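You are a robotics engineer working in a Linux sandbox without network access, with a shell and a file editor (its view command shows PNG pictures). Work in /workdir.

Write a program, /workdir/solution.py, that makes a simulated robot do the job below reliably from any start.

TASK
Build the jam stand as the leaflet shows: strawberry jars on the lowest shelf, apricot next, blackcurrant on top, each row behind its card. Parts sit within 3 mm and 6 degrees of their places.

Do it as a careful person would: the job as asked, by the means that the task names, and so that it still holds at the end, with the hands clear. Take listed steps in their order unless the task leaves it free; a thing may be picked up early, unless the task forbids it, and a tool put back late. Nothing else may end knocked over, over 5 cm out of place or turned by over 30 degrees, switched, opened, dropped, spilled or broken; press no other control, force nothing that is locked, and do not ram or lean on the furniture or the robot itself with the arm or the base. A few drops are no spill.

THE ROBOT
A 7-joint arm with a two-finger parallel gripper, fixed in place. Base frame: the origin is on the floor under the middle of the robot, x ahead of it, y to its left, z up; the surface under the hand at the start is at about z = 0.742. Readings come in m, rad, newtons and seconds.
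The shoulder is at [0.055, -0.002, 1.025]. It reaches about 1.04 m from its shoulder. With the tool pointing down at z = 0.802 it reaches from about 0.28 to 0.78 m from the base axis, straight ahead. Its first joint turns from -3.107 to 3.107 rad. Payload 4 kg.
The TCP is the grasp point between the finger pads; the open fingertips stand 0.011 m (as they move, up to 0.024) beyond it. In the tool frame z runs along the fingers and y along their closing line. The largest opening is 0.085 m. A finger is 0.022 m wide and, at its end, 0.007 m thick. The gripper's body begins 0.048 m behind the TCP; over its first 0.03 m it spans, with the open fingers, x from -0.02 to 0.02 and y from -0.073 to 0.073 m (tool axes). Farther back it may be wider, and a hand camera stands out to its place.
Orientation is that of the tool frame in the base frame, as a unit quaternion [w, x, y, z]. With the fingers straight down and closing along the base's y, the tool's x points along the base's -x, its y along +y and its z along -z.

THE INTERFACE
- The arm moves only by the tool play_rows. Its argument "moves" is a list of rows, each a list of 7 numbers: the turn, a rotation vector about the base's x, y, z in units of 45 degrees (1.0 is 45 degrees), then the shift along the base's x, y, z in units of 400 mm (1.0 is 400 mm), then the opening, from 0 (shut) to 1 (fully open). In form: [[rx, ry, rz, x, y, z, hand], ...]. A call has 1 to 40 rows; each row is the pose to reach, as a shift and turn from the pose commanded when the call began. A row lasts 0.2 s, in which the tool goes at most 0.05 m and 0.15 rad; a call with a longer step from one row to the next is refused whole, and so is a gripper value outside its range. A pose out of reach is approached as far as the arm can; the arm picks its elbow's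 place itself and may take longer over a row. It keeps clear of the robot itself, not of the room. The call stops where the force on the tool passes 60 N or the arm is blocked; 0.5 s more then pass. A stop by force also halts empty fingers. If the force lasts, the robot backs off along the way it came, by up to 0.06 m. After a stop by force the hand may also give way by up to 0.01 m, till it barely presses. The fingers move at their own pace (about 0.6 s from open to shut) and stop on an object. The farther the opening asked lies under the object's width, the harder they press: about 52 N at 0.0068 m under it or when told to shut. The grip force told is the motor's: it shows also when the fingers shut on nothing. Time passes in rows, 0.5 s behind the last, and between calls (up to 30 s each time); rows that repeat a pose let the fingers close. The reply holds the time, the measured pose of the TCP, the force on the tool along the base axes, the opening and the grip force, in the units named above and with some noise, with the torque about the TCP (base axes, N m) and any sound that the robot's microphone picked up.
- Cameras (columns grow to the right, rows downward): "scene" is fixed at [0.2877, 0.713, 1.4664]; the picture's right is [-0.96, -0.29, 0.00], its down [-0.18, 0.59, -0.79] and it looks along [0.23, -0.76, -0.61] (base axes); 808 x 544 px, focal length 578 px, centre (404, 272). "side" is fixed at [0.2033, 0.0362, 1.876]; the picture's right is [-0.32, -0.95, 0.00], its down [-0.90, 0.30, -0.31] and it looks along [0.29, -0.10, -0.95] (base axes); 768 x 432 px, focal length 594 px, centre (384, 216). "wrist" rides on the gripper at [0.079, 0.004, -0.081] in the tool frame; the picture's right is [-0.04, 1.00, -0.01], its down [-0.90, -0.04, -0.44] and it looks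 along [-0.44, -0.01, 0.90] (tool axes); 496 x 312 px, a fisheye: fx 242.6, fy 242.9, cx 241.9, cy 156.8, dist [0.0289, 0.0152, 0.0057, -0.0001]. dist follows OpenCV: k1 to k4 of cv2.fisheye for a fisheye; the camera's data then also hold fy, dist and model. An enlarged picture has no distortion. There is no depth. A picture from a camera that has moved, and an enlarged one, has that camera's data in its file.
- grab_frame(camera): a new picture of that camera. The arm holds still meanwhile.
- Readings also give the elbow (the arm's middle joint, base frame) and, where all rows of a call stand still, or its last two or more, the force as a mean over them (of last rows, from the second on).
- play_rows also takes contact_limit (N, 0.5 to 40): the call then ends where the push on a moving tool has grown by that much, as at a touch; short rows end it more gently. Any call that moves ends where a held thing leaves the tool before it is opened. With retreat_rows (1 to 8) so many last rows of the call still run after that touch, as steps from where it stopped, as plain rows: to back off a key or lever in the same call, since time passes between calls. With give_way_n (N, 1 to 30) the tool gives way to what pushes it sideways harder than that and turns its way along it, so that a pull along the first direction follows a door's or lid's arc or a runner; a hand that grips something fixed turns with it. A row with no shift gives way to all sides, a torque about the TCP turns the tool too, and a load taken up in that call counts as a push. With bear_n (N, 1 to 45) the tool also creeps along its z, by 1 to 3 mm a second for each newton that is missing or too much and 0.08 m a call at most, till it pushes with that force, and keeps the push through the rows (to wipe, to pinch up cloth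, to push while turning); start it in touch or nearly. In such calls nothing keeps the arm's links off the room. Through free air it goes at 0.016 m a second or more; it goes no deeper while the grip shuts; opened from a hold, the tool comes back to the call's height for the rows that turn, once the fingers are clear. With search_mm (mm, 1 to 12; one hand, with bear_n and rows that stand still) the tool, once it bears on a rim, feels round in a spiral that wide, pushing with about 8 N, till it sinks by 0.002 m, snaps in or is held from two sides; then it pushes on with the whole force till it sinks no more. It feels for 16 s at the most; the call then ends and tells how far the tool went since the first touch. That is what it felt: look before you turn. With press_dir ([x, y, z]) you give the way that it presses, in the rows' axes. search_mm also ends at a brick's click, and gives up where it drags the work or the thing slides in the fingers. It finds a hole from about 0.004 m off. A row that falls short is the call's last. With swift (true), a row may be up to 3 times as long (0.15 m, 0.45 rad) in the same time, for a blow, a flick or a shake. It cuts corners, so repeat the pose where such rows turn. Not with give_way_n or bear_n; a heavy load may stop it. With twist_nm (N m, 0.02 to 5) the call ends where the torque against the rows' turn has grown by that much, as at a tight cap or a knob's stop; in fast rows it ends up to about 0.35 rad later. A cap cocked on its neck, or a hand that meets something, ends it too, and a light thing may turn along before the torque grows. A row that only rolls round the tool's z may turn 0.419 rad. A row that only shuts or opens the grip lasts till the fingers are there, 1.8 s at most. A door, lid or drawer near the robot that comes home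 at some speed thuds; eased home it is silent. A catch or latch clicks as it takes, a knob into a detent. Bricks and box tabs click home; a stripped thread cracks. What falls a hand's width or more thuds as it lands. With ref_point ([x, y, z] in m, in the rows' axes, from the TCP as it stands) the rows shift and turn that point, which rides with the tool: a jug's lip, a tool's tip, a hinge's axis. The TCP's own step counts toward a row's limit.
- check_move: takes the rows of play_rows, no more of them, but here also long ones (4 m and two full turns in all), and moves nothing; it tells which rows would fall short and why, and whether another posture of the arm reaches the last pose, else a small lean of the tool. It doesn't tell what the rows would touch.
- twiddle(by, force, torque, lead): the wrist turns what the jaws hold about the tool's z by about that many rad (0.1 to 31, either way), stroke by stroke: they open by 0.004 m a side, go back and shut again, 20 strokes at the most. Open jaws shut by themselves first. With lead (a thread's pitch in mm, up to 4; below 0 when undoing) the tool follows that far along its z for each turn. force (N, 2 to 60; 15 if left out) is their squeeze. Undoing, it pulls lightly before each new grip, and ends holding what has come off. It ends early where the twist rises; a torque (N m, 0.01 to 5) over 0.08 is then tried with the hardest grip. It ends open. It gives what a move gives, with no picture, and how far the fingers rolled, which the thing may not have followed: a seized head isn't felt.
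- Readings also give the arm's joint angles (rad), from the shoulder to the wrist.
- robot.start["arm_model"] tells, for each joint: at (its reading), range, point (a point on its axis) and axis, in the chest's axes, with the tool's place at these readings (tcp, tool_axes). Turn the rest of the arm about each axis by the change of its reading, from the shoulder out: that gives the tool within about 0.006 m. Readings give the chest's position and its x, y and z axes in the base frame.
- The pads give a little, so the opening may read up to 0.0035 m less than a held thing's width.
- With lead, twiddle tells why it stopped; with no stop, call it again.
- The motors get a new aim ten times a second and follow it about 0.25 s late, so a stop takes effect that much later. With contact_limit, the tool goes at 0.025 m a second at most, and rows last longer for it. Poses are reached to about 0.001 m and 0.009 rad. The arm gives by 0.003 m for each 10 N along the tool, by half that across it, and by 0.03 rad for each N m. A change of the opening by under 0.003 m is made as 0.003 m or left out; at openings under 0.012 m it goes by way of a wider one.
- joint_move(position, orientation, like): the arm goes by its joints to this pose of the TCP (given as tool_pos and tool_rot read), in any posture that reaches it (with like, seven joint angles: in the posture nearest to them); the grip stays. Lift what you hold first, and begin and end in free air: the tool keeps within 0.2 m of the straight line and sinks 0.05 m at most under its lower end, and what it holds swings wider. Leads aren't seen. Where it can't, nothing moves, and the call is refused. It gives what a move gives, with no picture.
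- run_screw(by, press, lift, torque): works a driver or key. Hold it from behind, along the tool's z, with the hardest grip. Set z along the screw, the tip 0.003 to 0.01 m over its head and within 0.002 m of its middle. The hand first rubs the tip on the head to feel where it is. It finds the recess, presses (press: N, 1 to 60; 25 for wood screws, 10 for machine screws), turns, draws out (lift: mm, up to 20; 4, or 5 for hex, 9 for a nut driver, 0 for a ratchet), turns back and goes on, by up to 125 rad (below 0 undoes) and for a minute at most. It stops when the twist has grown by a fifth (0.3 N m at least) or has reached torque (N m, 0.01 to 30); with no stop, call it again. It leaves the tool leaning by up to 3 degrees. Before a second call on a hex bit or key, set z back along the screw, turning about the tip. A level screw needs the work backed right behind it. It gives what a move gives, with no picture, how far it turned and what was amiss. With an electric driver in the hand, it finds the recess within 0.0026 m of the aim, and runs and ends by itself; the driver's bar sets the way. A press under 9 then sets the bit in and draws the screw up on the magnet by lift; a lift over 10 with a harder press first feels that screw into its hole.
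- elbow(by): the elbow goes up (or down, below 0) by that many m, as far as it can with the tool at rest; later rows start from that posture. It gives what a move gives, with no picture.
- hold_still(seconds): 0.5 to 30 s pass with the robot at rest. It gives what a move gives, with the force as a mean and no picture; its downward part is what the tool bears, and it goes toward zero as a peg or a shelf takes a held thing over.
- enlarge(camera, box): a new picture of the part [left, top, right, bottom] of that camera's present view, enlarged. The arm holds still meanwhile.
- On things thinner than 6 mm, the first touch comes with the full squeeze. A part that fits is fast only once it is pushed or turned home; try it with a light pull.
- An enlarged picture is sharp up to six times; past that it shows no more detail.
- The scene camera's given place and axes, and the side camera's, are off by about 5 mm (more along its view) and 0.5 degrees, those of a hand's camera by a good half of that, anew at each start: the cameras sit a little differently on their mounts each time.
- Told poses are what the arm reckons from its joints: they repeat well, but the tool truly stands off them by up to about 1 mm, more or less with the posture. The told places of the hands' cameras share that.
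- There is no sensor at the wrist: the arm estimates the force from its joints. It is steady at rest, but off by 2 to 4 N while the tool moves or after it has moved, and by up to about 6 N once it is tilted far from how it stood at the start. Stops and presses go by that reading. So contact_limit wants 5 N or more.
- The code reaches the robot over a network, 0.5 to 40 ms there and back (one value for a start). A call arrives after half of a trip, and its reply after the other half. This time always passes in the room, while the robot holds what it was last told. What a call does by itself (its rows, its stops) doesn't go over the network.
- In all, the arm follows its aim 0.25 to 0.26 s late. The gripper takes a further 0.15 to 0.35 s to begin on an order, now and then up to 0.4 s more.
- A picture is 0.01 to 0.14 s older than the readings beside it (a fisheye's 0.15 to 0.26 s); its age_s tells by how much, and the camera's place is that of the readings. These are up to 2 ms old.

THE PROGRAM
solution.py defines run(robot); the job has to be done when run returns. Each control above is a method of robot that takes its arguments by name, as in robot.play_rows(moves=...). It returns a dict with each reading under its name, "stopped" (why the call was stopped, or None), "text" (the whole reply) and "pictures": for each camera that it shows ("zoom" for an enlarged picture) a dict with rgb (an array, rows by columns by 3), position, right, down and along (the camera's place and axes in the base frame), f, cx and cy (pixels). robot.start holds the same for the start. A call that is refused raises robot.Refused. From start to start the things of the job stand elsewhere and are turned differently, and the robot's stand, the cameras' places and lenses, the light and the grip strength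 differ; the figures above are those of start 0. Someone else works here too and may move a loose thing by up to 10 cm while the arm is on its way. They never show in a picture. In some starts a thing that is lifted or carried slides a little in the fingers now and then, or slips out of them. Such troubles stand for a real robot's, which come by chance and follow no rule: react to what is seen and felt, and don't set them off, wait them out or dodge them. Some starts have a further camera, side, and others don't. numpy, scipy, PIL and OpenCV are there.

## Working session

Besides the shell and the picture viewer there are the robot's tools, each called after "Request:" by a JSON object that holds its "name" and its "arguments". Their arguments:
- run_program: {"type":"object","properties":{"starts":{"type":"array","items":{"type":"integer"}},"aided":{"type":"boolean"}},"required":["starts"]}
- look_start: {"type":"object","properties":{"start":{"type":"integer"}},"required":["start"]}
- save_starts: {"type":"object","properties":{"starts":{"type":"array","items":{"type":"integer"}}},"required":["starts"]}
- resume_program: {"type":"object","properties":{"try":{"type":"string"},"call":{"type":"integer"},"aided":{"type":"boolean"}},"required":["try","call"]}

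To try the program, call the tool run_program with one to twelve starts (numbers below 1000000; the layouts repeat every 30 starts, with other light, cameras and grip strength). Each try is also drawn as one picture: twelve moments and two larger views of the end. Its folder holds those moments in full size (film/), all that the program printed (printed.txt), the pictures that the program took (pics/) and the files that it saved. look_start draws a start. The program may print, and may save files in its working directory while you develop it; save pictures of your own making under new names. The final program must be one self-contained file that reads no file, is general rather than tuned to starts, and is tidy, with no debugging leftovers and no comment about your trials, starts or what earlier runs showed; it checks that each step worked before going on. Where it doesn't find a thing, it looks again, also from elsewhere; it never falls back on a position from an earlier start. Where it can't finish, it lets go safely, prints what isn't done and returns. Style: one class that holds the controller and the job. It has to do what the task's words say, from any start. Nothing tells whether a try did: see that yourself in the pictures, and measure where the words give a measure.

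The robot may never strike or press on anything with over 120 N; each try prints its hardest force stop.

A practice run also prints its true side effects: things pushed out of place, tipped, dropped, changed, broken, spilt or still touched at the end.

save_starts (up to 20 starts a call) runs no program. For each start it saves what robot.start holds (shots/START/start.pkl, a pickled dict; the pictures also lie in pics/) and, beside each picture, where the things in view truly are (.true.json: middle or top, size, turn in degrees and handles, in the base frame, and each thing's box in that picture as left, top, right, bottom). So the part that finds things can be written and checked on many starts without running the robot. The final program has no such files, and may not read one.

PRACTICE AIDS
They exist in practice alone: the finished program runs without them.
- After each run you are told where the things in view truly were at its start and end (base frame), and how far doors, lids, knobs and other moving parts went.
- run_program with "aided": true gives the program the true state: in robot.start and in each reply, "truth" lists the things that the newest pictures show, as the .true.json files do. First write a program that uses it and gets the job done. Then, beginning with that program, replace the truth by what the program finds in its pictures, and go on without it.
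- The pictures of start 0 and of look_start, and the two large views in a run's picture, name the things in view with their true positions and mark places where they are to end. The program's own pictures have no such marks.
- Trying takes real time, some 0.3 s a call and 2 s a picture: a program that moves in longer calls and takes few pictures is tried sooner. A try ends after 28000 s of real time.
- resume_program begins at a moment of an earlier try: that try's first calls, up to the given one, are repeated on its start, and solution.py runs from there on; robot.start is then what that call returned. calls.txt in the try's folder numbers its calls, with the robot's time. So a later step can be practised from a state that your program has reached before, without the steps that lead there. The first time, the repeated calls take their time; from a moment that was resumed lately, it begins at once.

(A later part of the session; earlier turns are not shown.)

```bash
cd /workdir/dev && cat p5_job.py
```

```text
    # ------------------------------------------------------------------------ planning

    def lay_out_seats(self):
        """The leaflet's steps: what goes where on which earlier parts, and how deep it sinks in."""
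        def seat(kind, supports, at, depth, flavour=None):
            self.seats.append(SimpleNamespace(kind=kind, supports=supports, at=np.array(at) * MM,
                                              depth=depth * MM * self.size, flavour=flavour, part=None))
            return self.seats[-1]

        base = seat("base", [], (0, 0, 0), 0)
        base.part, = self.parts("base")
        sides = [seat("side", [base], (x, -8, 8), 10) for x in (-103, 103)]
        shelves = [seat("shelf", sides, (0, 60 * i - 60, 30 + 28 * i), 12.3) for i in range(3)]
        for (shelf, flavour), x in itertools.product(zip(shelves, FLAVOURS), (0, -62, 62)):
            seat("jar", [shelf], (x, 5.5, 5), 9, flavour)
        for shelf, flavour in zip(shelves, FLAVOURS):
            seat("card", [shelf], (0, -22.5, 4), 10, flavour)
        posts = [seat("post", [base], (x, 98, 8), 24) for x in (-70, 70)]
        seat("sign", posts, (0, 0, 150), 20)

    def goal(self, seat):
        """The pose that the seat's part is to have, by where its supports now stand."""
        if not seat.supports:
            return seat.pose
        anchors = np.array([to_world(support.part, seat.at) for support in seat.supports])
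        along = anchors[1] - anchors[0] if len(anchors) == 2 else seat.supports[0].part.pose[:3, 0]
        return shift(*anchors.mean(0)) @ turn(heading(along) * Z)

    def sits(self, part, seat):
        errors = [difference(self.goal(seat) @ spin, part.pose) for spin in SYMMETRIES[part.kind]]
        return (upright(part.pose) and np.linalg.norm(errors[0][:3]) < 3 * MM
                and (part.kind in ROUND or min(abs(error[5]) for error in errors) < 0.09))

    def stand(self):
        return [seat.part for seat in self.seats if seat.part]

    def open_seats(self):
        return [seat for seat in self.seats if not seat.part]

    def spares(self, seat):
        """The loose parts that suit the seat."""
        return [part for part in without(self.parts(seat.kind), self.stand()) if part.flavour == seat.flavour]

    def stances(self, part, pose, hold):
        """Reachable and roomy ways for the hand to hold the part so, with the part at the pose."""
        others, result = without(self.scene, [part]), []
        for spin in SYMMETRIES[part.kind]:
            if (pose @ spin @ hold.grasp)[2, 2] > -0.55:
                continue
            for cant in np.radians([0, 2, -2, 4, -4, 6, -6]):
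                lean = spin @ shift(*hold.pads) @ turn(cant * hold.grasp[:3, 0]) @ shift(*-hold.pads)
                tool = pose @ lean @ hold.grasp
                strain = max(self.strain(tool), self.strain(shift(z=30 * MM) @ tool))
                if strain < 1:
                    room = clearance(tool, hold.width, others)
                    if room > 0.2 * MM and hand_points(tool, hold.width)[:, 2].min() > self.table - 2 * MM:
                        cost = 2 * strain + 40 * abs(cant) + 10 * np.exp(-room / (3 * MM))
                        result.append(SimpleNamespace(cost=cost, lean=lean, roll=self.polar(tool)[5]))
                    break
        return result

    def plan(self, part, seats):
        """The best way to take the part where it is and to hold it at one of the seats."""
        best, roll = SimpleNamespace(cost=np.inf), self.polar(self.aim)[5]
        for hold in sorted(holds(part), key=lambda hold: hold.cost):
            if hold.cost >= 0.6 * best.cost:
                break
            picks = self.stances(part, part.pose, hold)
            for seat in seats if picks else []:
                for pick, put in itertools.product(picks, self.stances(part, self.goal(seat), hold)):
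                    cost = (hold.cost + 2 * hold.hidden + pick.cost + put.cost
                            + 0.1 * abs(pick.roll - roll) + 0.15 * abs(put.roll - pick.roll))
                    if cost < best.cost:
                        best = SimpleNamespace(cost=cost, part=part, seat=seat, hold=hold, pick=pick, put=put)
        return best

    def free_places(self, part, faces):
        """Roomy places on the table for the part; lying, its top points across the arm's reach."""
        others, places = without(self.scene, [part]), []
        spots = [spot for spot in self.spots if 0.3 < np.hypot(*(spot[:3, 3] - self.shoulder)[:2]) < 0.58]
        spots.sort(key=lambda spot: -min(distance(other, apply(spot, self.table * Z)[None]) for other in others))
        for spot, spin, face in itertools.product(spots[:24:4], SPINS[::3], faces):
            pose = spot @ spin @ self.laid(part, face)
            points = skin(changed(part, pose=pose))
            if (abs(pose[:2, 2] @ unit(spot[:2, 3] - self.shoulder[:2])) < 0.5
                    and min(distance(other, points) for other in others) > 10 * MM):
                places.append(SimpleNamespace(supports=[], pose=pose, depth=0))
        return places

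    def choose(self):
        """The next move. A part that can't go straight to its seat is first set down better."""
        first, *rest = self.open_seats()
        pairs = [(part, seat) for seat in [first, *(seat for seat in rest if seat.kind == first.kind == "card")]
                 for part in self.spares(seat)]
        pairs = [(part, seat) for part, seat in pairs if not upright(part.pose)] or pairs
        for faces in (None, [0 * X], [Y, -Y], [X, -X]):
            plans = [self.plan(part, self.free_places(part, faces) if faces else [seat]) for part, seat in pairs]
            best = min(plans, key=lambda plan: plan.cost)
            if best.cost < np.inf:
                return best
        raise Trouble(f"the hand can't get at the {first.kind}")

    # ------------------------------------------------------------------------- the job

    def spread(self, pose, plan):
        """An opening that shares the room beside the part between its side and its neighbours'."""
        others, width = without(self.scene, [plan.part]), plan.hold.width
        shut = clearance(pose, width, others)
        gap = next((gap for gap in (8 * MM, 5 * MM, 3 * MM)
                    if clearance(pose, width + 2 * gap, others) > min(gap / 2, 0.8 * shut)), 2 * MM)
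        return min(width + 2 * gap, self.FULL_OPENING)

    def take(self, plan):
        part, grasp = plan.part, plan.pick.lean @ plan.hold.grasp
        if self.locate([part], [self.look_at(part, part.pose @ grasp)]) < (0.3 if part.misses else 0.6):
            raise Trouble(f"the {part.kind} is no longer where it was")
        pose = part.pose @ grasp
        ready = self.above(pose, min(self.aim[2, 3], skin(part)[:, 2].max() + 32 * MM) - pose[2, 3])
        self.grip = self.spread(pose, plan)
        self.creep(self.above(pose, self.aim[2, 3] - pose[2, 3]), ready)
        self.trim(ready, ready[:3, 3])
        if not self.creep(pose @ inverse(ready) @ self.aim) and not self.is_at(pose, 3 * MM):
            raise Trouble(f"the fingers met something beside the {part.kind}")
        edgewise = part.kind == "card" and plan.hold.width > 10 * MM
        self.set_grip(plan.hold.width - (1.5 * MM if edgewise else 8 * MM))
        self.settle()
        error = difference(np.eye(4), inverse(self.tool) @ pose)
        say('  closed', round(self.opening * 1000, 1), round(plan.hold.width * 1000, 1), error * 1000)  # DEV
        self.load = changed(plan, held=motion(error * [1, 0, 1, 0, 1, 0]) @ inverse(plan.hold.grasp),
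                            origin=SimpleNamespace(supports=[], pose=part.pose, depth=20 * MM))
        self.check_load()
        self.slide(shift(z=30 * MM) @ self.aim)
        self.check_load()

    def put(self, seat, stance):
        """Lowers the load into the seat by sight, then by feel. True if it went all the way down."""
        def target():
            return self.goal(seat) @ stance.lean @ inverse(self.load.held)

        # A shelf keeps away from the next step's riser until it is just over its pegs.
        aside = shift(*self.goal(seat)[:3, 1] * -4 * MM * (self.load.part.kind == "shelf"))
        for spacing in (MM, 2 * MM):
            self.travel(self.above(aside @ target(), seat.depth + 26 * MM))
            view = self.look()
            self.check_load()
            self.gauge(view)
            if seat.supports and self.locate(self.stand(), [view]) < 0.5:
                return False
            entry = shift(z=seat.depth + 4 * MM) @ target()
            self.creep(aside @ entry, entry)
            self.trim(entry, (entry @ self.load.held)[:3, 3])
            entry, way = self.aim, []
            for x, y in (0, 0), (1, 0), (-1, 0), (0, 1), (0, -1), (1, 1), (-1, 1), (1, -1), (-1, -1):
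                over = shift(*self.goal(seat)[:2, :2] @ (x, y) * spacing) @ entry
                self.creep(*way, over, shift(z=-seat.depth - 9 * MM) @ over, pace=3.5 * MM)
                self.check_load()
                say('  poke', (x, y), 'err', difference(np.eye(4), inverse(target() @ self.load.held) @ self.tool @ self.load.held) * 1000, self.force)  # DEV
                if (self.tool - target())[2, 3] < 3 * MM or not seat.depth:
                    return True
                way = [over]
            self.slide(*way)
        return False

    def let_go(self):
        """Opens the hand just wide enough and draws it up off the part."""
        load, self.load = self.load, None
        load.part.pose = self.tool @ load.held
        self.set_grip(self.spread(self.tool, load))
        self.slide(self.above(self.aim, max(skin(load.part)[:, 2].max() - self.aim[2, 3], 0) + 30 * MM))

    def carry_out(self, plan):
        """Moves one part and checks that it stands where it should."""
        part, seat = plan.part, plan.seat
        say(part.kind, part.flavour, 'seat' if seat.supports else seat.pose[2, :3], 'cost', round(plan.cost, 2), plan.hold.pads * 1000, 'pitch', round(np.degrees(np.arccos(-plan.hold.grasp[2, 2] * 0.9999))))  # DEV
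        self.take(plan)
        if not self.put(seat, plan.put):
            raise Trouble(f"the {part.kind} did not go into its place")
        self.let_go()
        part.pose = self.goal(seat)
        views = [self.look_at(part, self.aim)]
        if seat.supports:
            self.locate(self.stand(), views)
            part.pose = self.goal(seat)
        if self.locate([part], views) < 0.45 or not (self.sits(part, seat) or not seat.supports):
            raise Trouble(f"the {part.kind} does not sit right")
        seat.part = part

    def free_hand(self):
        """Takes what the hand still holds back to where it was, and lifts the open hand clear."""
        if self.load:
            with contextlib.suppress(Trouble):
                self.check_load()
                self.put(self.load.origin, self.load.pick)
            self.let_go()
        self.slide(self.above(self.aim, np.clip(self.table + 0.25 - self.aim[2, 3], 0, 0.1)))

    def build(self):
        """Looks the table over and does every step that is still open. True if none was."""
        self.survey(self.tour())
        count = len(self.open_seats())
        for _ in range(count + 3):
            if self.open_seats():
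                self.carry_out(self.choose())
        return count == 0

    def run(self):
        for _ in range(self.ROUNDS):
            try:
                if self.build():
                    print("The jam stand is built.")
                    return
            except (Trouble, self.robot.Refused) as trouble:
                print(f"Looking again: {trouble}.")
                say('TROUBLE', trouble)  # DEV
                with contextlib.suppress(self.robot.Refused):
                    self.free_hand()
        todo = [f"{seat.flavour or ''} {seat.kind}".strip() for seat in self.open_seats()]
        print("Not done:", ", ".join(todo) or ("the last check" if self.seats else "the whole stand"))


def run(robot):
    JamStand(robot).run()
```

```bash
cd /workdir/dev && cat p4_see.py
```

```text
    # ------------------------------------------------------------------------- looking

    def look(self):
        """A picture from the hand at rest; the camera's told place also steadies the tool's pose."""
        self.settle()
        view = new_view(self.robot.enlarge(camera="wrist", box=[92, 0, 404, 312])["pictures"]["zoom"])
        self.brackets.append(difference(np.eye(4), inverse(self.tool) @ view.told))
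        self.tool = view.told @ inverse(motion(np.mean(self.brackets, axis=0)))
        if not self.is_at(self.aim, 1.5 * MM):
            self.aim = self.tool
        view.pose = view.told @ self.mount
        mask_hand(view, self.tool, self.opening)
        return view

    def look_at(self, part, pose):
        """A picture from just over a grasp of the part. A card shows better from the side."""
        if part.kind == "card":
            inward = pose[:3, 1] * np.copysign(1, pose[:3, 1] @ (self.shoulder - pose[:3, 3]))
            offset = middle(part) - pose[:3, 3] + 55 * MM * inward - 30 * MM * pose[:3, 0]
            pose = shift(*offset[:2]) @ pose
        self.grip = self.FULL_OPENING
        lift = skin(part)[:, 2].max() + 30 * MM - pose[2, 3]
        while lift < 0.2 and self.room(self.above(pose, lift)) < 12 * MM:
            lift += 10 * MM
        self.travel(self.above(pose, lift))
        return self.look()

    def tour(self):
        """Pictures of the whole table: outward from an inner ring, then back along an outer one."""
        camera = self.robot.start["pictures"]["scene"]
        eye, along = np.array(camera["position"]), np.array(camera["along"])
        bearing = heading(eye + along * (self.table - eye[2]) / along[2] - self.shoulder)
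        here = self.polar(self.aim)
        way, roll = np.copysign(1, bearing - here[0]), np.copysign(2.6, here[5])
        inner = [(bearing + way * angle, 0.38, 1.08, 0, lean, roll)
                 for angle, lean in ((-0.75, 0), (-0.25, 0.3), (0.25, 0.3), (0.75, 0))]
        outer = [(bearing + way * angle, 0.62, 1.08, 0, -0.4, -way * angle / 2)
                 for angle in (0.7, 0.23, -0.23, -0.7)]
        views, self.grip = [], self.FULL_OPENING
        for station in inner + outer:
            self.travel(self.from_polar(*station))
            views.append(self.look())
        return views

    def patterns(self, kind):
        """Ways for a thing to stand on the table at the origin; the rack comes with its contents."""
        top = shift(z=self.table)
        if kind == "leaflet":
            leaning = top @ shift(z=6 * MM) @ turn(-np.pi / 6 * X)
            return [[new_part("easel", top, size), new_part(kind, leaning, size)]
                    for size in (0.92, 0.96, 1.0, 1.04, 1.08)]
        return [[new_part(kind, top, self.size)]
                + [new_part(name, top @ shift(*np.array(at) * MM * self.size), self.size)
                   for name, at in IN_RACK if kind == "rack"]]

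    def laid(self, part, quarter_turns):
        """The pose of a part that is turned so and lies on the table at the origin."""
        part = changed(part, pose=turn(np.pi / 2 * quarter_turns))
        return shift(*-middle(part)[:2], self.table - skin(part)[:, 2].min()) @ part.pose

    def guesses(self, patterns, chart):
        """Copies of the patterns at free places of the chart, the likeliest first."""
        peaks = [(score, move, pattern) for pattern in patterns for score, move in scan(pattern, chart, 60)]
        for _, move, pattern in sorted(peaks, key=lambda peak: -peak[0]):
            if pattern[0].kind == "easel" and move[:3, 1] @ (move[:3, 3] - self.shoulder) < 0:
                move = move @ HALF_TURN
            group = [changed(part, pose=move @ part.pose) for part in pattern]
            if not overlap(group, self.scene):
                yield group

    def find(self, patterns, views, count=1):
        """Adds copies of the patterns to the scene where they fit best, and gives them."""
        chart, found, chosen = new_chart([unexplained(view, self.scene) for view in views]), [], []
        for group in itertools.islice(self.guesses(patterns, chart), count + 2 + 2 * len(patterns)):
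            for reach in (50 * MM, 7 * MM) if group[0].kind == "easel" else (7 * MM,):
                align(group, chart.views, self.scene, level_frame(group[0]), reach, 0.06)
            refine(group, views, self.scene, level_frame(group[0]), LEVEL)
            found.append((agreement(group, views, self.scene), group))
        for score, group in sorted(found, key=lambda entry: -entry[0]):
            if len(chosen) < count and score > 0.55 and not overlap(group, self.scene):
                chosen.append(group)
                self.scene += group
        say('find', patterns[0][0].kind, len(chosen), np.sort([f[0] for f in found])[::-1])  # DEV
        return chosen

    def find_again(self, part, views):
        """Looks round a part's last place for it, however it may lie. True if it is there."""
        views = [unexplained(view, self.scene) for view in views]
        chart = new_chart(views, middle(part), min(0.1 + 0.1 * part.misses, 0.6))
        poses = [part.pose, *(self.goal(seat) for seat in self.open_seats()[:3] if seat.kind == part.kind)]
        for heights, count in (([0], 5), (np.arange(12, 121, 12) * MM, 9)):
            patterns = [[changed(part, pose=shift(z=height) @ self.laid(part, face))]
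                        for face in [0 * X, *FACES[part.kind]] for height in heights]
            poses += [group[0].pose for group in itertools.islice(self.guesses(patterns, chart), count)]
        found = [(0.45, None)]
        for pose in poses:
            level, loose = changed(part, pose=pose), changed(part, pose=pose)
            level.pose, = track([level], views, self.scene, level_frame(level), LEVEL)[1]
            tumble(loose, views, self.scene)
            for guess, handicap in ((level, 0), (loose, 0.06)):
                self.orient(guess, views)
                if skin(guess)[:, 2].min() > self.table - 4 * MM and not overlap([guess], self.scene):
                    found.append((agreement([guess], views, self.scene) - handicap, guess))
        best = max(found, key=lambda entry: entry[0])[1]
        say('find again', part.kind, np.array([f[0] for f in found[1:]]), best and (middle(best) * 1000, best.pose[2, :3]))  # DEV
        if best:
            part.pose = best.pose
            self.scene.append(part)
        return bool(best)

    def orient(self, part, views):
        """Settles what edges leave open: which end is a part's top, and the spin of a round one."""
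        flipped = changed(part, pose=part.pose @ shift(z=bounds(part.kind)[1, 2] * part.size) @ DOWN)
        if part.kind in PALE:
            part.pose = max(part, flipped,
                            key=lambda guess: colour(guess, PALE[part.kind], views, self.scene).min()).pose
        elif part.kind == "post" and part.pose[:3, 2] @ (self.shoulder + Z - middle(part)) < 0:
            part.pose = flipped.pose
        if part.kind in ROUND:
            part.pose = part.pose @ turn(heading(part.pose[2]) * Z)

    def adjust(self, groups, views):
        self.mount = calibrate(groups, views)
        self.table, self.size = groups[0][0].pose[2, 3], groups[0][0].size
        say('adjust', len(views), self.table, self.size, difference(np.eye(4), self.mount) * 1000)  # DEV

    def find_base(self, views):
        """Finds the base, and with it the kit's size, the table's height and the camera's mount."""
        patterns = [[new_part("base", shift(z=self.table), size)] for size in (0.91, 0.96, 1.01, 1.06, 1.11)]
        (base,), good = next(self.guesses(patterns, new_chart(views))), []
        for view in views:
            ray = middle(base) - view.pose[:3, 3]
            guesses = [changed(base, pose=shift(*ray * k / 50) @ base.pose) for k in range(-4, 5)]
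            for guess in guesses:
                align([guess], [view], [], level_frame(guess), 16 * MM, 0.05)
            best = max(guesses, key=lambda guess: agreement([guess], [view], []))
            refine([best], [view], [], level_frame(best), [5 * MM] * 3 + [0.01] * 3)
            say('  base view', agreement([best], [view], []), len(seen_edges(view, [best], [])[0]), difference(base.pose, best.pose) * 1000)  # DEV
            if agreement([best], [view], []) > 0.6 and len(seen_edges(view, [best], [])[0]) > 150:
                view.pose = base.pose @ inverse(best.pose) @ view.pose
                good.append(view)
        if len(good) < 2:
            raise Trouble("the base was not found")
        self.adjust([[base]], good)
        for view in without(views, good):
            view.pose = view.told @ self.mount
        return base

    def parts(self, kind):
        return [part for part in self.scene if part.kind == kind]

    def register(self, view):
        """Corrects a fixed camera's place by the known parts."""
        copies = [changed(part) for part in self.scene]
        align(copies, [view], [], level_frame(copies[0]), 36 * MM, 0.03)
        for _ in range(2):
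            refine(copies, [view], [], view.pose, [8 * MM] * 3 + [0.01] * 3)
        view.pose = self.scene[0].pose @ inverse(copies[0].pose) @ view.pose
        say('scene camera', agreement(self.scene, [view], []), difference(view.told, view.pose) * 1000)  # DEV
        return view

    def discover(self, views):
        """Finds every part of the kit, the rack and the leaflet for the first time."""
        self.scene = [self.find_base(views)]
        groups = [self.scene[:1]]
        for kind, count in KIT.items():
            groups += self.find(self.patterns(kind), views, count)
            if kind in ("shelf", "jar"):
                self.adjust(groups, views)
        overview = self.register(new_view(self.robot.start["pictures"]["scene"]))
        self.spots = [shift(*(middle(a) + middle(b))[:2] / 2) @ turn(heading(a.pose[:3, 0]) * Z)
                      for (a, *_), (b, *_) in itertools.product(groups, repeat=2)]
        self.find(self.patterns("leaflet"), [*views, overview])
        for kind, count in KIT.items():
            self.lost += [[changed(part, pose=self.spots[0] @ part.pose, misses=5)
                           for part in self.patterns(kind)[0]] for _ in range(count - len(self.parts(kind)))]
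        self.lay_out_seats()

    def confirm(self, views):
        """Checks that everything is still in its place; what is not counts as lost."""
        stand, racked = self.stand(), self.parts("rack")
        racked += [part for part in without(self.scene, racked)
                   if racked and upright(part.pose) and distance(racked[0], part.pose[None, :3, 3]) < 0]
        for group in (stand, racked):
            if group and self.locate(group, views) < 0.45:
                self.scene = without(self.scene, group)
                if not self.follow(group, views):
                    self.scene += group
        for seat in self.seats[:0:-1]:
            if seat.part and not any(other.part and support is seat
                                     for other in self.seats for support in other.supports):
                pose = seat.part.pose
                if self.locate([seat.part], views) > 0.4 and self.sits(seat.part, seat):
                    seat.part.pose = pose
                else:
                    seat.part = None
        for part in without(self.scene, self.stand()):
            if part.kind in FACES and self.locate([part], views) < 0.6:
                self.lost.append([part])
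        self.scene = without(self.scene, sum(self.lost, []))

    def follow(self, group, views):
        """Looks for parts that have been moved over the table together. True if they are found."""
        back = shift(*-middle(group[0])[:2])
        for copies in self.find([[changed(part, pose=back @ part.pose) for part in group]], views):
            move_parts(group, copies[0].pose @ inverse(group[0].pose))
            self.scene = without(self.scene, copies) + group
            return True
        return False

    def survey(self, views):
        """Brings what is known of every part up to date."""
        if self.seats:
            self.confirm(views)
        else:
            self.discover(views)
        for group in sorted(self.lost, key=lambda group: -extent(group[0])):
            group[0].misses += 1
            if self.follow(group, views) if group[1:] else self.find_again(group[0], views):
                self.lost = without(self.lost, [group])
        if self.lost:
            raise Trouble(f"a {self.lost[0][0].kind} was not found")
        for kind, patch in COLOURED.items():
            parts = sorted(self.parts(kind), key=lambda part: hue(colour(part, patch, views, self.scene)))
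            say(kind, 'hues', np.array([hue(colour(part, patch, views, self.scene)) for part in parts]))  # DEV
            for rank, part in enumerate(parts):
                part.flavour = FLAVOURS[3 * rank // len(parts) - 1]
        for seat in self.open_seats():
            if all(support.part for support in seat.supports):
                seat.part = next((part for part in self.spares(seat) if self.sits(part, seat)), None)

    def locate(self, parts, views):
        """Fits parts that stand together to the views, if they are about there. Gives the agreement."""
        score, poses = track(parts, views, self.scene, level_frame(parts[0]), LEVEL)
        say('  locate', parts[0].kind, len(parts), round(score, 2), difference(parts[0].pose, poses[0])[[0, 1, 5]] * 1000)  # DEV
        if score > 0.4:
            for part, pose in zip(parts, poses):
                step = difference(part.pose, pose)
                if part.kind in ROUND:
                    step[3:] = swing(part.pose[:3, 2], pose[:3, 2])
                part.pose = nudged(part.pose, step)
        return score

    def gauge(self, view):
        """Measures whether the load has slid in the hand; it can only move between the pads."""
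        part = self.load.part
        part.pose = self.tool @ self.load.held
        pads = self.tool @ shift(z=PAD) @ turn(np.pi / 2 * X)
        score, (pose,) = track([part], [view], self.scene, pads, [MM, MM, 0.3 * MM, 0.01, 0.01, 0.02])
        say('  gauge', round(agreement([part], [view], self.scene), 2), round(score, 2), difference(self.load.held, inverse(self.tool) @ pose) * 1000)  # DEV
        if score > max(0.5, agreement([part], [view], self.scene) + 0.08):
            part.pose, self.load.held = pose, inverse(self.tool) @ pose
```

```bash
cd /workdir/dev && cat p1_geometry.py
```

```text
"""Builds the jam stand: sides, shelves, jars, cards, posts and sign, in the leaflet's order.

Every part is a small model of boxes and cylinders. The models are matched to the edges in the
hand camera's pictures, which gives the parts' places, the kit's size, the table's height and
the camera's true mount. The same models keep the hand clear of everything. Each part is
measured again in the hand, set in by feel, and looked at once more when the hand has let go.

Poses are 4 x 4 matrices in metres. Shapes are drawn in millimetres for a base 250 mm wide.
"""
import contextlib
import functools
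import itertools
from types import SimpleNamespace

import cv2
import numpy as np
from scipy import ndimage
from scipy.spatial.transform import Rotation

MM = 0.001
X, Y, Z = np.eye(3)


# ---------------------------------------------------------------------------------- poses

def shift(x=0.0, y=0.0, z=0.0):
    pose = np.eye(4)
    pose[:3, 3] = x, y, z
    return pose


def turn(rotvec):
    pose = np.eye(4)
    pose[:3, :3] = cv2.Rodrigues(np.asarray(rotvec, float))[0]
    return pose


def motion(step):
    """The pose for three shifts followed by a rotation vector."""
    return shift(*step[:3]) @ turn(step[3:])


def inverse(pose):
    result = np.eye(4)
    result[:3, :3] = pose[:3, :3].T
    result[:3, 3] = -pose[:3, 3] @ pose[:3, :3]
    return result


def difference(start, end):
    """Shift and rotation vector from one pose to another, in their common axes."""
    spin = Rotation.from_matrix(end[:3, :3] @ start[:3, :3].T).as_rotvec()
    return np.r_[end[:3, 3] - start[:3, 3], spin]


def nudged(pose, step):
    """The pose shifted, and turned about its own origin, in the outer axes."""
    result = turn(step[3:]) @ pose
    result[:3, 3] = pose[:3, 3] + step[:3]
    return result


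def apply(pose, points):
    return points @ pose[:3, :3].T + pose[:3, 3]


def unit(vectors):
    return vectors / (np.linalg.norm(vectors, axis=-1, keepdims=True) + 1e-12)


def wrap(angle):
    return (angle + np.pi) % (2 * np.pi) - np.pi


def heading(vector):
    return np.arctan2(vector[1], vector[0])


def swing(start, end):
    """The least rotation vector that takes one direction to another."""
    axis = np.cross(start, end)
    return unit(axis) * np.arctan2(np.linalg.norm(axis), start @ end)


DOWN = turn(np.pi * Y)
HALF_TURN = turn(np.pi * Z)


# --------------------------------------------------------------------------------- shapes
# A shape has one row per block: round?, fill, middle, half sizes.
# The fill is 1 for a solid, -1 for a hollow and 2 for glass, whose edges do not show.

def box(x0, x1, y0, y1, z0, z1, fill=1):
    low, high = np.array([x0, y0, z0]) * MM, np.array([x1, y1, z1]) * MM
    return np.r_[0, fill, (low + high) / 2, abs(high - low) / 2]


def rod(x, y, radius, z0, z1, fill=1):
    return np.r_[1, box(x - radius, x + radius, y - radius, y + radius, z0, z1, fill)[1:]]


SHAPES = {
    "base": [box(-125, 125, -110, 110, 0, 18), box(-125, 125, 86, 110, 18, 32),
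             *(box(x - 8.15, x + 8.15, -98.85, 82.85, 8, 18, -1) for x in (-103, 103)),
             *(rod(x, 98, 6.5, 8, 32, -1) for x in (-70, 70))],
    "side": [*(box(-7.35, 7.35, 60 * i - 90, 60 * i - 30, 0, 30 + 28 * i) for i in range(3)),
             *(rod(0, 60 * i - 60, 4, 30 + 28 * i, 41 + 28 * i) for i in range(3))],
    "shelf": [box(-118, 118, -29.1, 29.1, 0, 14), box(-28.7, 28.7, -25.1, -19.9, 4, 14, -1),
              *(rod(x, 0, 4.7, 0, 14, -1) for x in (-103, 103)),
              *(rod(x, 5.5, 21, 5, 14, -1) for x in (-62, 0, 62))],
    "jar": [rod(0, 0, 18.6, 0, 30, 2), rod(0, 0, 19.8, 5.5, 19), rod(0, 0, 19.3, 30, 39.6)],
    "card": [box(-27.9, 27.9, -1.95, 1.95, 0, 28)],
    "post": [rod(0, 0, 6, 0, 170)],
    "sign": [box(-95, 95, -10.8, 10.8, 0, 42), *(rod(x, 0, 6.7, 0, 20, -1) for x in (-70, 70))],
    "rack": [box(-112.4, 112.4, -34, 34, 0, 22)],
    "leaflet": [box(-210, 210, 0, 2, 0, 300)],
    "easel": [box(-210, 210, 0, 150, 0, 3)],
}
SHAPES = {kind: np.array(blocks) for kind, blocks in SHAPES.items()}


def fingertip(opening):
    """How far the fingertips stand beyond the TCP; the fingers swing on 57.5 mm links."""
    return np.sqrt(0.0575 ** 2 - (opening / 2 - 0.0057) ** 2) - 0.0332


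def hand_shape(opening):
    """Pads, finger links, body, camera and wrist in the tool frame."""
    half, tip = opening / 2 / MM, fingertip(opening) / MM
    finger = np.array([box(-11, 11, half, half + 7.5, tip - 38, tip),
                       box(-8, 8, half + 7.5, half + 14.3, tip - 38, tip - 6),
                       box(-19.5, 19.5, half + 1, half + 14, tip - 52, tip - 38),
                       box(-14, 14, half + 14, half + 33, tip - 60, tip - 43),
                       box(-19.5, 19.5, half / 2 + 4, 70, -85, tip - 56)])
    return np.array([*finger, *(finger * [1, 1, 1, -1, 1, 1, 1, 1]),
                     box(-20, 20, -43, 43, -78, -48), rod(0, 0, 48, -340, -78),
                     box(62, 112, -24, 28, -120, -68), box(-62, 62, -24, 28, -135, -85)])


def new_part(kind, pose, size):
    return SimpleNamespace(kind=kind, shape=SHAPES[kind], pose=pose, size=size, flavour=None, misses=0)


def changed(record, **changes):
    return SimpleNamespace(**{**vars(record), **changes})


def without(items, others):
    return [item for item in items if all(item is not other for other in others)]


def to_local(part, points):
    return apply(inverse(part.pose), points) / part.size


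def to_world(part, points):
    return apply(part.pose, np.asarray(points) * part.size)


def block_distances(shape, points):
    """Signed distances of points (rows) from the blocks (columns) of a shape."""
    offset = abs(points[:, None] - shape[:, 2:5])
    rods = shape[:, 0] > 0
    offset[:, rods, 0] = np.hypot(offset[:, rods, 0], offset[:, rods, 1])
    offset[:, rods, 1] = 0
    excess = offset - shape[:, 5:]
    return np.linalg.norm(np.maximum(excess, 0), axis=2) + np.minimum(excess.max(2), 0)


def material_between(shape, points, eye):
    """How much of the shape lies on the line from each point to the eye."""
    length = np.linalg.norm(eye - points, axis=1, keepdims=True)
    start = (points[:, None] - shape[:, 2:5]) / shape[:, 5:]
    way = ((eye - points) / length)[:, None] / shape[:, 5:] + 1e-9
    ends = np.stack([(-1 - start) / way, (1 - start) / way])
    enter, leave = ends.min(0).max(2), ends.max(0).min(2)
    a, b, c = ((p * q)[..., :2].sum(2) for p, q in ((way, way), (way, start), (start, start)))
    root = np.sqrt(np.maximum(b * b - a * (c - 1), 0))
    rods = shape[:, 0] > 0
    enter = np.where(rods, np.maximum(enter, (-b - root) / a), enter)
    leave = np.where(rods, np.minimum(leave, (-b + root) / a), leave)
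    return np.maximum(np.minimum(leave, length) - np.maximum(enter, 0), 0) @ shape[:, 1]


def block_edges(shape, step):
    """Samples on all edges of all blocks: point, direction and two ways across it."""
    samples = []
    for is_rod, _, *rest in shape:
        middle, half = np.reshape(rest, (2, 3))
        if is_rod:
            count = max(10, int(2 * np.pi * half[0] / step))
            for angle, end in itertools.product(np.arange(count) * 2 * np.pi / count, (-Z, Z)):
                out = np.cos(angle) * X + np.sin(angle) * Y
                samples.append([middle + half * (out + end), np.cross(Z, out), out, Z])
        else:
            for a, b, c in ((X, Y, Z), (Y, Z, X), (Z, X, Y)):
                count = int(2 * half @ a / step) + 1
                for t, u, v in itertools.product((2 * np.arange(count) + 1) / count - 1, (-b, b), (-c, c)):
                    samples.append([middle + half * (t * a + u + v), a, b, c])
    return np.array(samples)


@functools.cache
def wireframe(kind):
    """Points and directions on a shape's true edges, and on its rods' axes with their radii."""
    shape = SHAPES[kind]
    step = np.clip(shape[:, 5:].max() / 20, 2 * MM, 8 * MM)
    points, directions, first, second = block_edges(shape[shape[:, 1] < 2], step).swapaxes(0, 1)
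    filled = sum((block_distances(shape, points + a * first + b * second) < 0) @ shape[:, 1] > 0
                 for a, b in itertools.product((-0.6 * MM, 0.6 * MM), repeat=2))
    rows = np.c_[points, directions, np.zeros(len(points))][filled % 2 == 1].tolist()
    for _, _, x, y, z, radius, _, half in shape[(shape[:, :2] == 1).all(1)]:
        rows += [[x, y, height, *Z, hand * radius] for hand in (-1, 1)
                 for height in np.arange(z - half + step / 2, z + half, step)]
    return np.hsplit(np.array(rows), [3, 6])


def outline(part, eye):
    """Points and directions of a part's edges, with its rods' flanks as the eye sees them."""
    points, directions, radii = wireframe(part.kind)
    towards = (to_local(part, eye) - points) * [1, 1, 0]
    near = np.minimum(abs(radii) / (np.linalg.norm(towards, axis=1, keepdims=True) + 1e-9), 1)
    towards = unit(towards)
    flank = abs(radii) * near * towards + radii * np.sqrt(1 - near ** 2) * np.cross(Z, towards)
    return to_world(part, points + flank), directions @ part.pose[:3, :3].T


@functools.cache
def skeleton(kind):
    """Points that span the whole of a shape."""
    shape = SHAPES[kind]
    return np.r_[wireframe(kind)[0], block_edges(shape[shape[:, 1] > 0], 10 * MM)[:, 0]]


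def skin(part):
    return to_world(part, skeleton(part.kind))


@functools.cache
def bounds(kind):
    return np.percentile(skeleton(kind), (0, 100), axis=0)


def middle(part):
    return to_world(part, bounds(part.kind).mean(0))


def extent(part):
    """The radius of a ball round the part."""
    return np.linalg.norm(part.size * np.ptp(bounds(part.kind), axis=0)) / 2


def unhidden(points, eye, parts):
    """Which points the eye sees past the parts."""
    clear = np.ones(len(points), bool)
    rays = unit(points - eye)
    for part in parts:
        offset = middle(part) - eye
        near = clear & (offset @ offset - (rays @ offset) ** 2 < extent(part) ** 2)
        if near.any():
            depth = material_between(part.shape, to_local(part, points[near]), to_local(part, eye))
            clear[near] = depth < 0.6 * MM
    return clear


def distance(part, points):
    """The least distance of the points from the part, with its hollows taken as filled."""
    solid = part.shape[part.shape[:, 1] > 0]
    return part.size * block_distances(solid, to_local(part, points)).min(initial=np.inf)


def overlap(parts, others):
    """Whether any of the parts reaches deep into the material of any of the others."""
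    for pair in itertools.product(parts, others):
        if np.linalg.norm(middle(pair[0]) - middle(pair[1])) < extent(pair[0]) + extent(pair[1]):
            for a, b in (pair, pair[::-1]):
                gaps, solid = block_distances(a.shape, to_local(a, skin(b))), a.shape[:, 1] > 0
                if ((gaps[:, solid] < -3 * MM).any(1) & (gaps[:, ~solid] > 3 * MM).all(1)).any():
                    return True
    return False
```

```bash
cd /workdir/dev && cat p2_vision.py
```

```text
# --------------------------------------------------------------------------------- vision

SECTORS = 8
CELL = 4 * MM


def new_view(picture):
    """A pinhole picture with, for each edge direction, every pixel's distance to such an edge."""
    axes = np.column_stack([picture[name] for name in ("right", "down", "along")])
    pose = motion(np.r_[picture["position"], Rotation.from_matrix(axes).as_rotvec()])
    rgb = np.ascontiguousarray(picture["rgb"], np.uint8)
    smooth = cv2.GaussianBlur(rgb, (0, 0), 0.9)
    slopes = np.array([cv2.Sobel(smooth, cv2.CV_32F, *order) for order in ((1, 0), (0, 1))])
    channel = np.hypot(*slopes).argmax(2)
    dx, dy = np.take_along_axis(slopes, channel[None, ..., None], 3)[..., 0]
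    edges = cv2.Canny(dx.astype(np.int16), dy.astype(np.int16), 14, 30, L2gradient=True) > 0
    sectors = np.arange(SECTORS)[:, None, None] * np.pi / SECTORS
    alike = abs(np.cos(np.arctan2(dy, dx) - sectors)) > np.cos(np.pi / SECTORS)
    return SimpleNamespace(rgb=rgb, gaps=edge_gaps(edges & alike), pose=pose, told=pose,
                           focal=picture["f"], centre=np.array([picture["cx"], picture["cy"]]) - 0.5,
                           free=np.pad(np.ones(np.array(rgb.shape[:2]) - 8, np.uint8), 4))


def edge_gaps(layers):
    gaps = [cv2.distanceTransform(np.uint8(~layer), cv2.DIST_L2, 3) for layer in layers]
    return np.minimum(gaps, 999).astype(np.float16)


def project(view, points):
    rays = apply(inverse(view.pose), points)
    return view.centre + view.focal * rays[..., :2] / np.maximum(rays[..., 2:], 1e-4)


def pixel_index(view, points):
    """Rows and columns of points; what is outside the picture falls on its unused border."""
    pixels = np.clip(project(view, points) + 0.5, 0, np.array(view.free.shape[::-1]) - 1).astype(int)
    return pixels[..., 1], pixels[..., 0]


def mask_hand(view, tool, opening):
    for block in hand_shape(opening)[:-3]:
        corners = block[2:5] + (block[5:] + MM) * list(itertools.product((-1, 1), repeat=3))
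        pixels = np.clip(project(view, apply(tool, corners)), -2e4, 2e4).astype(np.int32)
        cv2.fillConvexPoly(view.free, cv2.convexHull(pixels), 0)


def seen_edges(view, parts, scene):
    """Points and directions of those edges of the parts that the view should show."""
    eye = view.pose[:3, 3]
    points, directions = np.concatenate([outline(part, eye) for part in parts], axis=1)
    shown = view.free[pixel_index(view, points)] > 0
    shown &= abs((unit(points - eye) * directions).sum(1)) < 0.96
    shown[shown] = unhidden(points[shown], eye, [*parts, *without(scene, parts)])
    return points[shown], directions[shown]


def unexplained(view, scene):
    """The view without the edges of the known parts."""
    points, directions = seen_edges(view, scene, [])
    known = np.zeros_like(view.free)
    for along in np.linspace(-3 * MM, 3 * MM, 5):
        known[pixel_index(view, points + along * directions)] = 1
    known = ndimage.binary_dilation(known, iterations=2)
    return changed(view, gaps=edge_gaps((view.gaps == 0) & ~known))


def edge_normals(view, points, directions):
    """Edges' normals in the picture, and the pixels they move along these for each metre."""
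    rays = points - view.pose[:3, 3]
    planes = np.cross(rays, directions)
    normals = planes @ view.pose[:3, :2]
    length = np.linalg.norm(normals, axis=-1, keepdims=True) + 1e-12
    return normals / length, planes * view.focal / (length * (rays @ view.pose[:3, 2:3]))


def edge_match(view, points, directions, tolerance):
    """1 where the picture has such an edge, falling to 0 at the tolerance."""
    normals, gains = edge_normals(view, points, directions)
    sectors = np.rint(np.arctan2(normals[..., 1], normals[..., 0]) * SECTORS / np.pi).astype(int)
    gaps = view.gaps[(sectors % SECTORS, *pixel_index(view, points))]
    return np.maximum(1 - (gaps / (1 + tolerance * np.linalg.norm(gains, axis=-1))) ** 2, 0)


def agreement(parts, views, scene):
    """The share of the parts' expected edges that the views do show."""
    matches = np.concatenate([edge_match(view, *seen_edges(view, parts, scene), MM) for view in views])
    return matches.sum() / (len(matches) + 5)


def level_edges(views, grid, height):
    """For each level direction, how well the views agree on an edge at each cell of a grid."""
    points = np.insert(grid, 2, height, axis=2)
    total, count = np.zeros((SECTORS, *grid.shape[:2]), np.float32), 0.5
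    for view in views:
        shown = view.free[pixel_index(view, points)] > 0
        count = count + shown
        for sector in range(SECTORS):
            direction = turn(sector * np.pi / SECTORS * Z)[:3, 0]
            total[sector, shown] += edge_match(view, points[shown], direction, 5 * MM)
    return np.float32((total - 0.5 * np.roll(total, SECTORS // 2, axis=0)) / count)


def new_chart(views, centre=(0.44, 0.1), reach=(0.54, 0.9)):
    """A grid over part of the table, with the views' level edges at any height."""
    low, high = np.subtract(centre[:2], reach), np.add(centre[:2], reach)
    grid = np.stack(np.meshgrid(*map(np.arange, low, high, (CELL, CELL)), indexing="ij"), axis=2)
    return SimpleNamespace(views=views, grid=grid,
                           edges_at=functools.cache(functools.partial(level_edges, views, grid)))


def scan(parts, chart, count):
    """The best scores and level moves that take parts drawn at the origin to cells of the chart."""
    grid, eye = chart.grid, 5 * Z
    points, directions = np.concatenate([outline(part, eye) for part in parts], axis=1)
    chosen = np.flatnonzero((abs(directions[:, 2]) < 0.2) & unhidden(points, eye, parts))
    chosen = np.random.default_rng(0).permutation(chosen)[:90]
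    points, directions = points[chosen], directions[chosen]
    rim = int(np.linalg.norm(points[:, :2], axis=1).max() / CELL) + 2
    levels = 2 * np.rint(points[:, 2] / (2 * MM))
    maps = {level: np.pad(chart.edges_at(level * MM), ((0, 0), (rim, rim), (rim, rim)))
            for level in set(levels)}
    rows, columns = grid.shape[:2]
    best, best_yaw = np.zeros((2, rows, columns), np.float32)
    for yaw in np.linspace(0, 2 * np.pi, 4 * rim, endpoint=False):
        cells = np.rint(apply(turn(yaw * Z), points)[:, :2] / CELL).astype(int) + rim
        sectors = np.rint((heading(directions.T) + yaw) * SECTORS / np.pi).astype(int) % SECTORS
        score = np.zeros_like(best)
        for (i, j), sector, level in zip(cells, sectors, levels):
            score += maps[level][sector, i:i + rows, j:j + columns]
        best_yaw[score > best] = yaw
        best = np.maximum(best, score)
    peaks = np.argwhere((best == ndimage.maximum_filter(best, max(7, rim // 3))) & (best > 0))
    peaks = sorted(map(tuple, peaks), key=lambda peak: -best[peak])[:count]
    return [(best[peak] / len(points), shift(*grid[peak]) @ turn(best_yaw[peak] * Z)) for peak in peaks]


def move_parts(parts, move):
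    for part in parts:
        part.pose = move @ part.pose


def try_steps(parts, views, scene, frame, steps, tolerance):
    """Moves the parts with the frame by that step which fits their edges best. Gives the new frame."""
    moves = np.array([frame @ motion(step) for step in steps]) @ inverse(frame)
    score = -np.linalg.norm(moves @ frame - frame, axis=(1, 2))
    for view in views:
        points, directions = seen_edges(view, parts, scene)
        stride = len(points) // 120 + 1
        spins = moves[:, :3, :3].swapaxes(1, 2)
        moved = points[::stride] @ spins + moves[:, None, :3, 3]
        score += stride * edge_match(view, moved, directions[::stride] @ spins, tolerance).sum(1)
    move_parts(parts, moves[score.argmax()])
    return moves[score.argmax()] @ frame


def align(parts, views, scene, frame, reach, spin):
    """Slides and turns the parts together in the frame's xy plane to where their edges fit best."""
    for _ in range(2):
        shifts = np.linspace(-reach, reach, 9)
        steps = itertools.product(shifts, shifts, [0], [0], [0], np.linspace(-spin, spin, 7))
        frame = try_steps(parts, views, scene, frame, steps, reach / 3.5)
        reach, spin = reach / 3, spin / 2.5


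def tumble(part, views, scene):
    """Moves and tilts a part in every way to where its edges fit best."""
    chance = np.random.default_rng(0)
    for reach in np.geomspace(10 * MM, 2 * MM, 7):
        steps = chance.normal(size=(400, 6)) * reach * np.repeat([0.5, 0.7 / extent(part)], 3)
        try_steps([part], views, scene, level_frame(part), np.r_[steps, 0 * steps[:1]], reach / 2)
    refine([part], views, scene, level_frame(part), [5 * MM] * 3 + [0.1] * 3)


def edge_offsets(view, points, normals, reach):
    """Pixels from each point to the edge beside it, and a weight for each."""
    along = np.arange(-reach - 3, reach + 3.1, 0.5)
    lines = project(view, points)[:, None] + along[:, None] * normals[:, None]
    beside = normals[:, None, ::-1] * [1, -1]
    light = cv2.LUT(view.rgb, np.linspace(0, 1, 256, dtype=np.float32) ** 2.2)
    profiles = np.mean([cv2.remap(light, np.float32(lines + k * beside), None, cv2.INTER_CUBIC)
                        for k in (-2, -1, 0, 1, 2)], axis=0)
    slope = np.linalg.norm(ndimage.gaussian_filter1d(profiles, 1.4, axis=1, order=1), axis=2)
    slope *= 230 / (profiles.mean((1, 2))[:, None] + 0.01) ** 0.55
    before, here, after = slope[:, :-2], slope[:, 1:-1], slope[:, 2:]
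    peaks = (here > before) & (here >= after) & (here > 3.5) & (abs(along[1:-1]) <= reach)
    score = peaks * np.sqrt(here) * np.exp(-1.4 * (along[1:-1] / reach) ** 2)
    best = np.arange(len(points)), score.argmax(1)
    bend = np.minimum((before - 2 * here + after)[best], -1e-6)
    offsets = along[1:-1][best[1]] + peaks[best] * 0.25 * (before - after)[best] / bend
    return offsets, peaks[best] * np.minimum(here[best] / 12, 1) / (1 + (4 * offsets / reach) ** 2) ** 2


def edge_equations(view, parts, scene, reach):
    """Weighted rows of gains @ (shift of the point) = offset, with their points."""
    points, directions = seen_edges(view, parts, scene)
    if not len(points):
        return points, points, np.zeros(0)
    normals, gains = edge_normals(view, points, directions)
    offsets, weights = edge_offsets(view, points, normals, reach)
    weights = np.sqrt(weights) / np.hypot(0.7, 0.4 * MM * np.linalg.norm(gains, axis=1))
    return points, gains * weights[:, None], offsets * weights


def motion_gains(frame, points, gains):
    """The gains of points as gains of a small motion of the frame that carries them."""
    return np.c_[gains @ frame[:3, :3], np.cross(points - frame[:3, 3], gains) @ frame[:3, :3]]


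def refine(parts, views, scene, frame, doubt):
    """Fits the parts together to the edges; doubt is the likely motion along the frame's axes."""
    stiffness, total = np.diag(1 / (np.square(doubt) + 1e-14)), np.zeros(6)
    for reach in (6, 5, 4, 3, 3):
        matrix, vector = stiffness.copy(), -stiffness @ total
        for view in views:
            points, gains, offsets = edge_equations(view, parts, scene, reach)
            rows = motion_gains(frame, points, gains)
            matrix += rows.T @ rows
            vector += rows.T @ offsets
        step = np.linalg.solve(matrix, vector)
        move_parts(parts, frame @ motion(step) @ inverse(frame))
        frame, total = frame @ motion(step), total + step


def track(parts, views, scene, frame, doubt):
    """Fits the parts in the frame's xy plane; a place farther off has to fit clearly better."""
    others, best, fitted = without(scene, parts), -1, parts
    for reach in (0, 6 * MM, 16 * MM):
        copies = [changed(part) for part in parts]
        if reach:
            align(copies, views, others, frame, reach, min(0.3, 1.5 * reach / extent(parts[0])))
        refine(copies, views, others, frame, doubt)
        score = agreement(copies, views, others)
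        if score > best + 0.05:
            best, fitted = score, copies
        if best > 0.8:
            break
    return best, [part.pose for part in fitted]


def colour(part, patch, views, scene):
    """The colour of a patch on the part, black where no view shows it."""
    points, colours = to_world(part, block_edges(np.array(patch), 2 * MM)[:, 0]), [np.zeros((1, 3))]
    for view in views:
        shown = view.free[pixel_index(view, points)] > 0
        shown &= unhidden(points, view.pose[:3, 3], [part, *scene])
        colours.append(view.rgb[pixel_index(view, points[shown])])
    return np.concatenate(colours).mean(0)


def hue(rgb):
    """In radians: purple is below red at 0, orange above it."""
    return np.angle(rgb @ np.exp(2j * np.pi / 3 * np.arange(3)))


def level_frame(part):
    return shift(*middle(part))


def calibrate(groups, views):
    """Fits groups of parts, their common size and height, and the views. Gives the mount's error."""
    scene, count = sum(groups, []), len(views)
    shared, own = np.repeat([[4 * MM, 0.006], [0.4 * MM, 0.0006]], 3, axis=1) ** 2
    spread = np.kron(np.ones((count, count)), np.diag(shared)) + np.kron(np.eye(count), np.diag(own))
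    stiffness = 1e3 * np.eye(6 * count + 3 * len(groups) + 2)
    stiffness[:6 * count, :6 * count] = np.linalg.inv(spread)
    for reach in (5, 5, 4, 4, 3, 3, 2, 2):
        errors = np.array([difference(np.eye(4), inverse(view.told) @ view.pose) for view in views])
        matrix, vector = stiffness.copy(), -stiffness[:, :6 * count] @ errors.ravel()
        for (i, view), (k, group) in itertools.product(enumerate(views), enumerate(groups)):
            points, gains, offsets = edge_equations(view, group, scene, reach)
            rows = np.c_[-motion_gains(view.pose, points, gains),
                         motion_gains(level_frame(group[0]), points, gains)[:, [0, 1, 5]],
                         gains[:, 2], (gains * (points - group[0].pose[:3, 3])).sum(1)]
            columns = np.r_[6 * i + np.arange(6), 6 * count + 3 * k + np.arange(3), -2, -1]
            matrix[np.ix_(columns, columns)] += rows.T @ rows
            vector[columns] += rows.T @ offsets
        *steps, rise, growth = np.linalg.solve(matrix, vector)
        for view, step in zip(views, np.reshape(steps[:6 * count], (-1, 6))):
            view.pose = view.pose @ motion(step)
        for group, (x, y, yaw) in zip(groups, np.reshape(steps[6 * count:], (-1, 3))):
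            frame, foot = level_frame(group[0]), group[0].pose[:3, 3]
            for part in group:
                part.pose = shift(*growth * (part.pose[:3, 3] - foot)) @ part.pose
                part.size = part.size * (1 + growth)
            move_parts(group, frame @ motion([x, y, rise, 0, 0, yaw]) @ inverse(frame))
    say('  scatter', errors.std(0) * 1000)  # DEV
    return motion(errors.mean(0))
```

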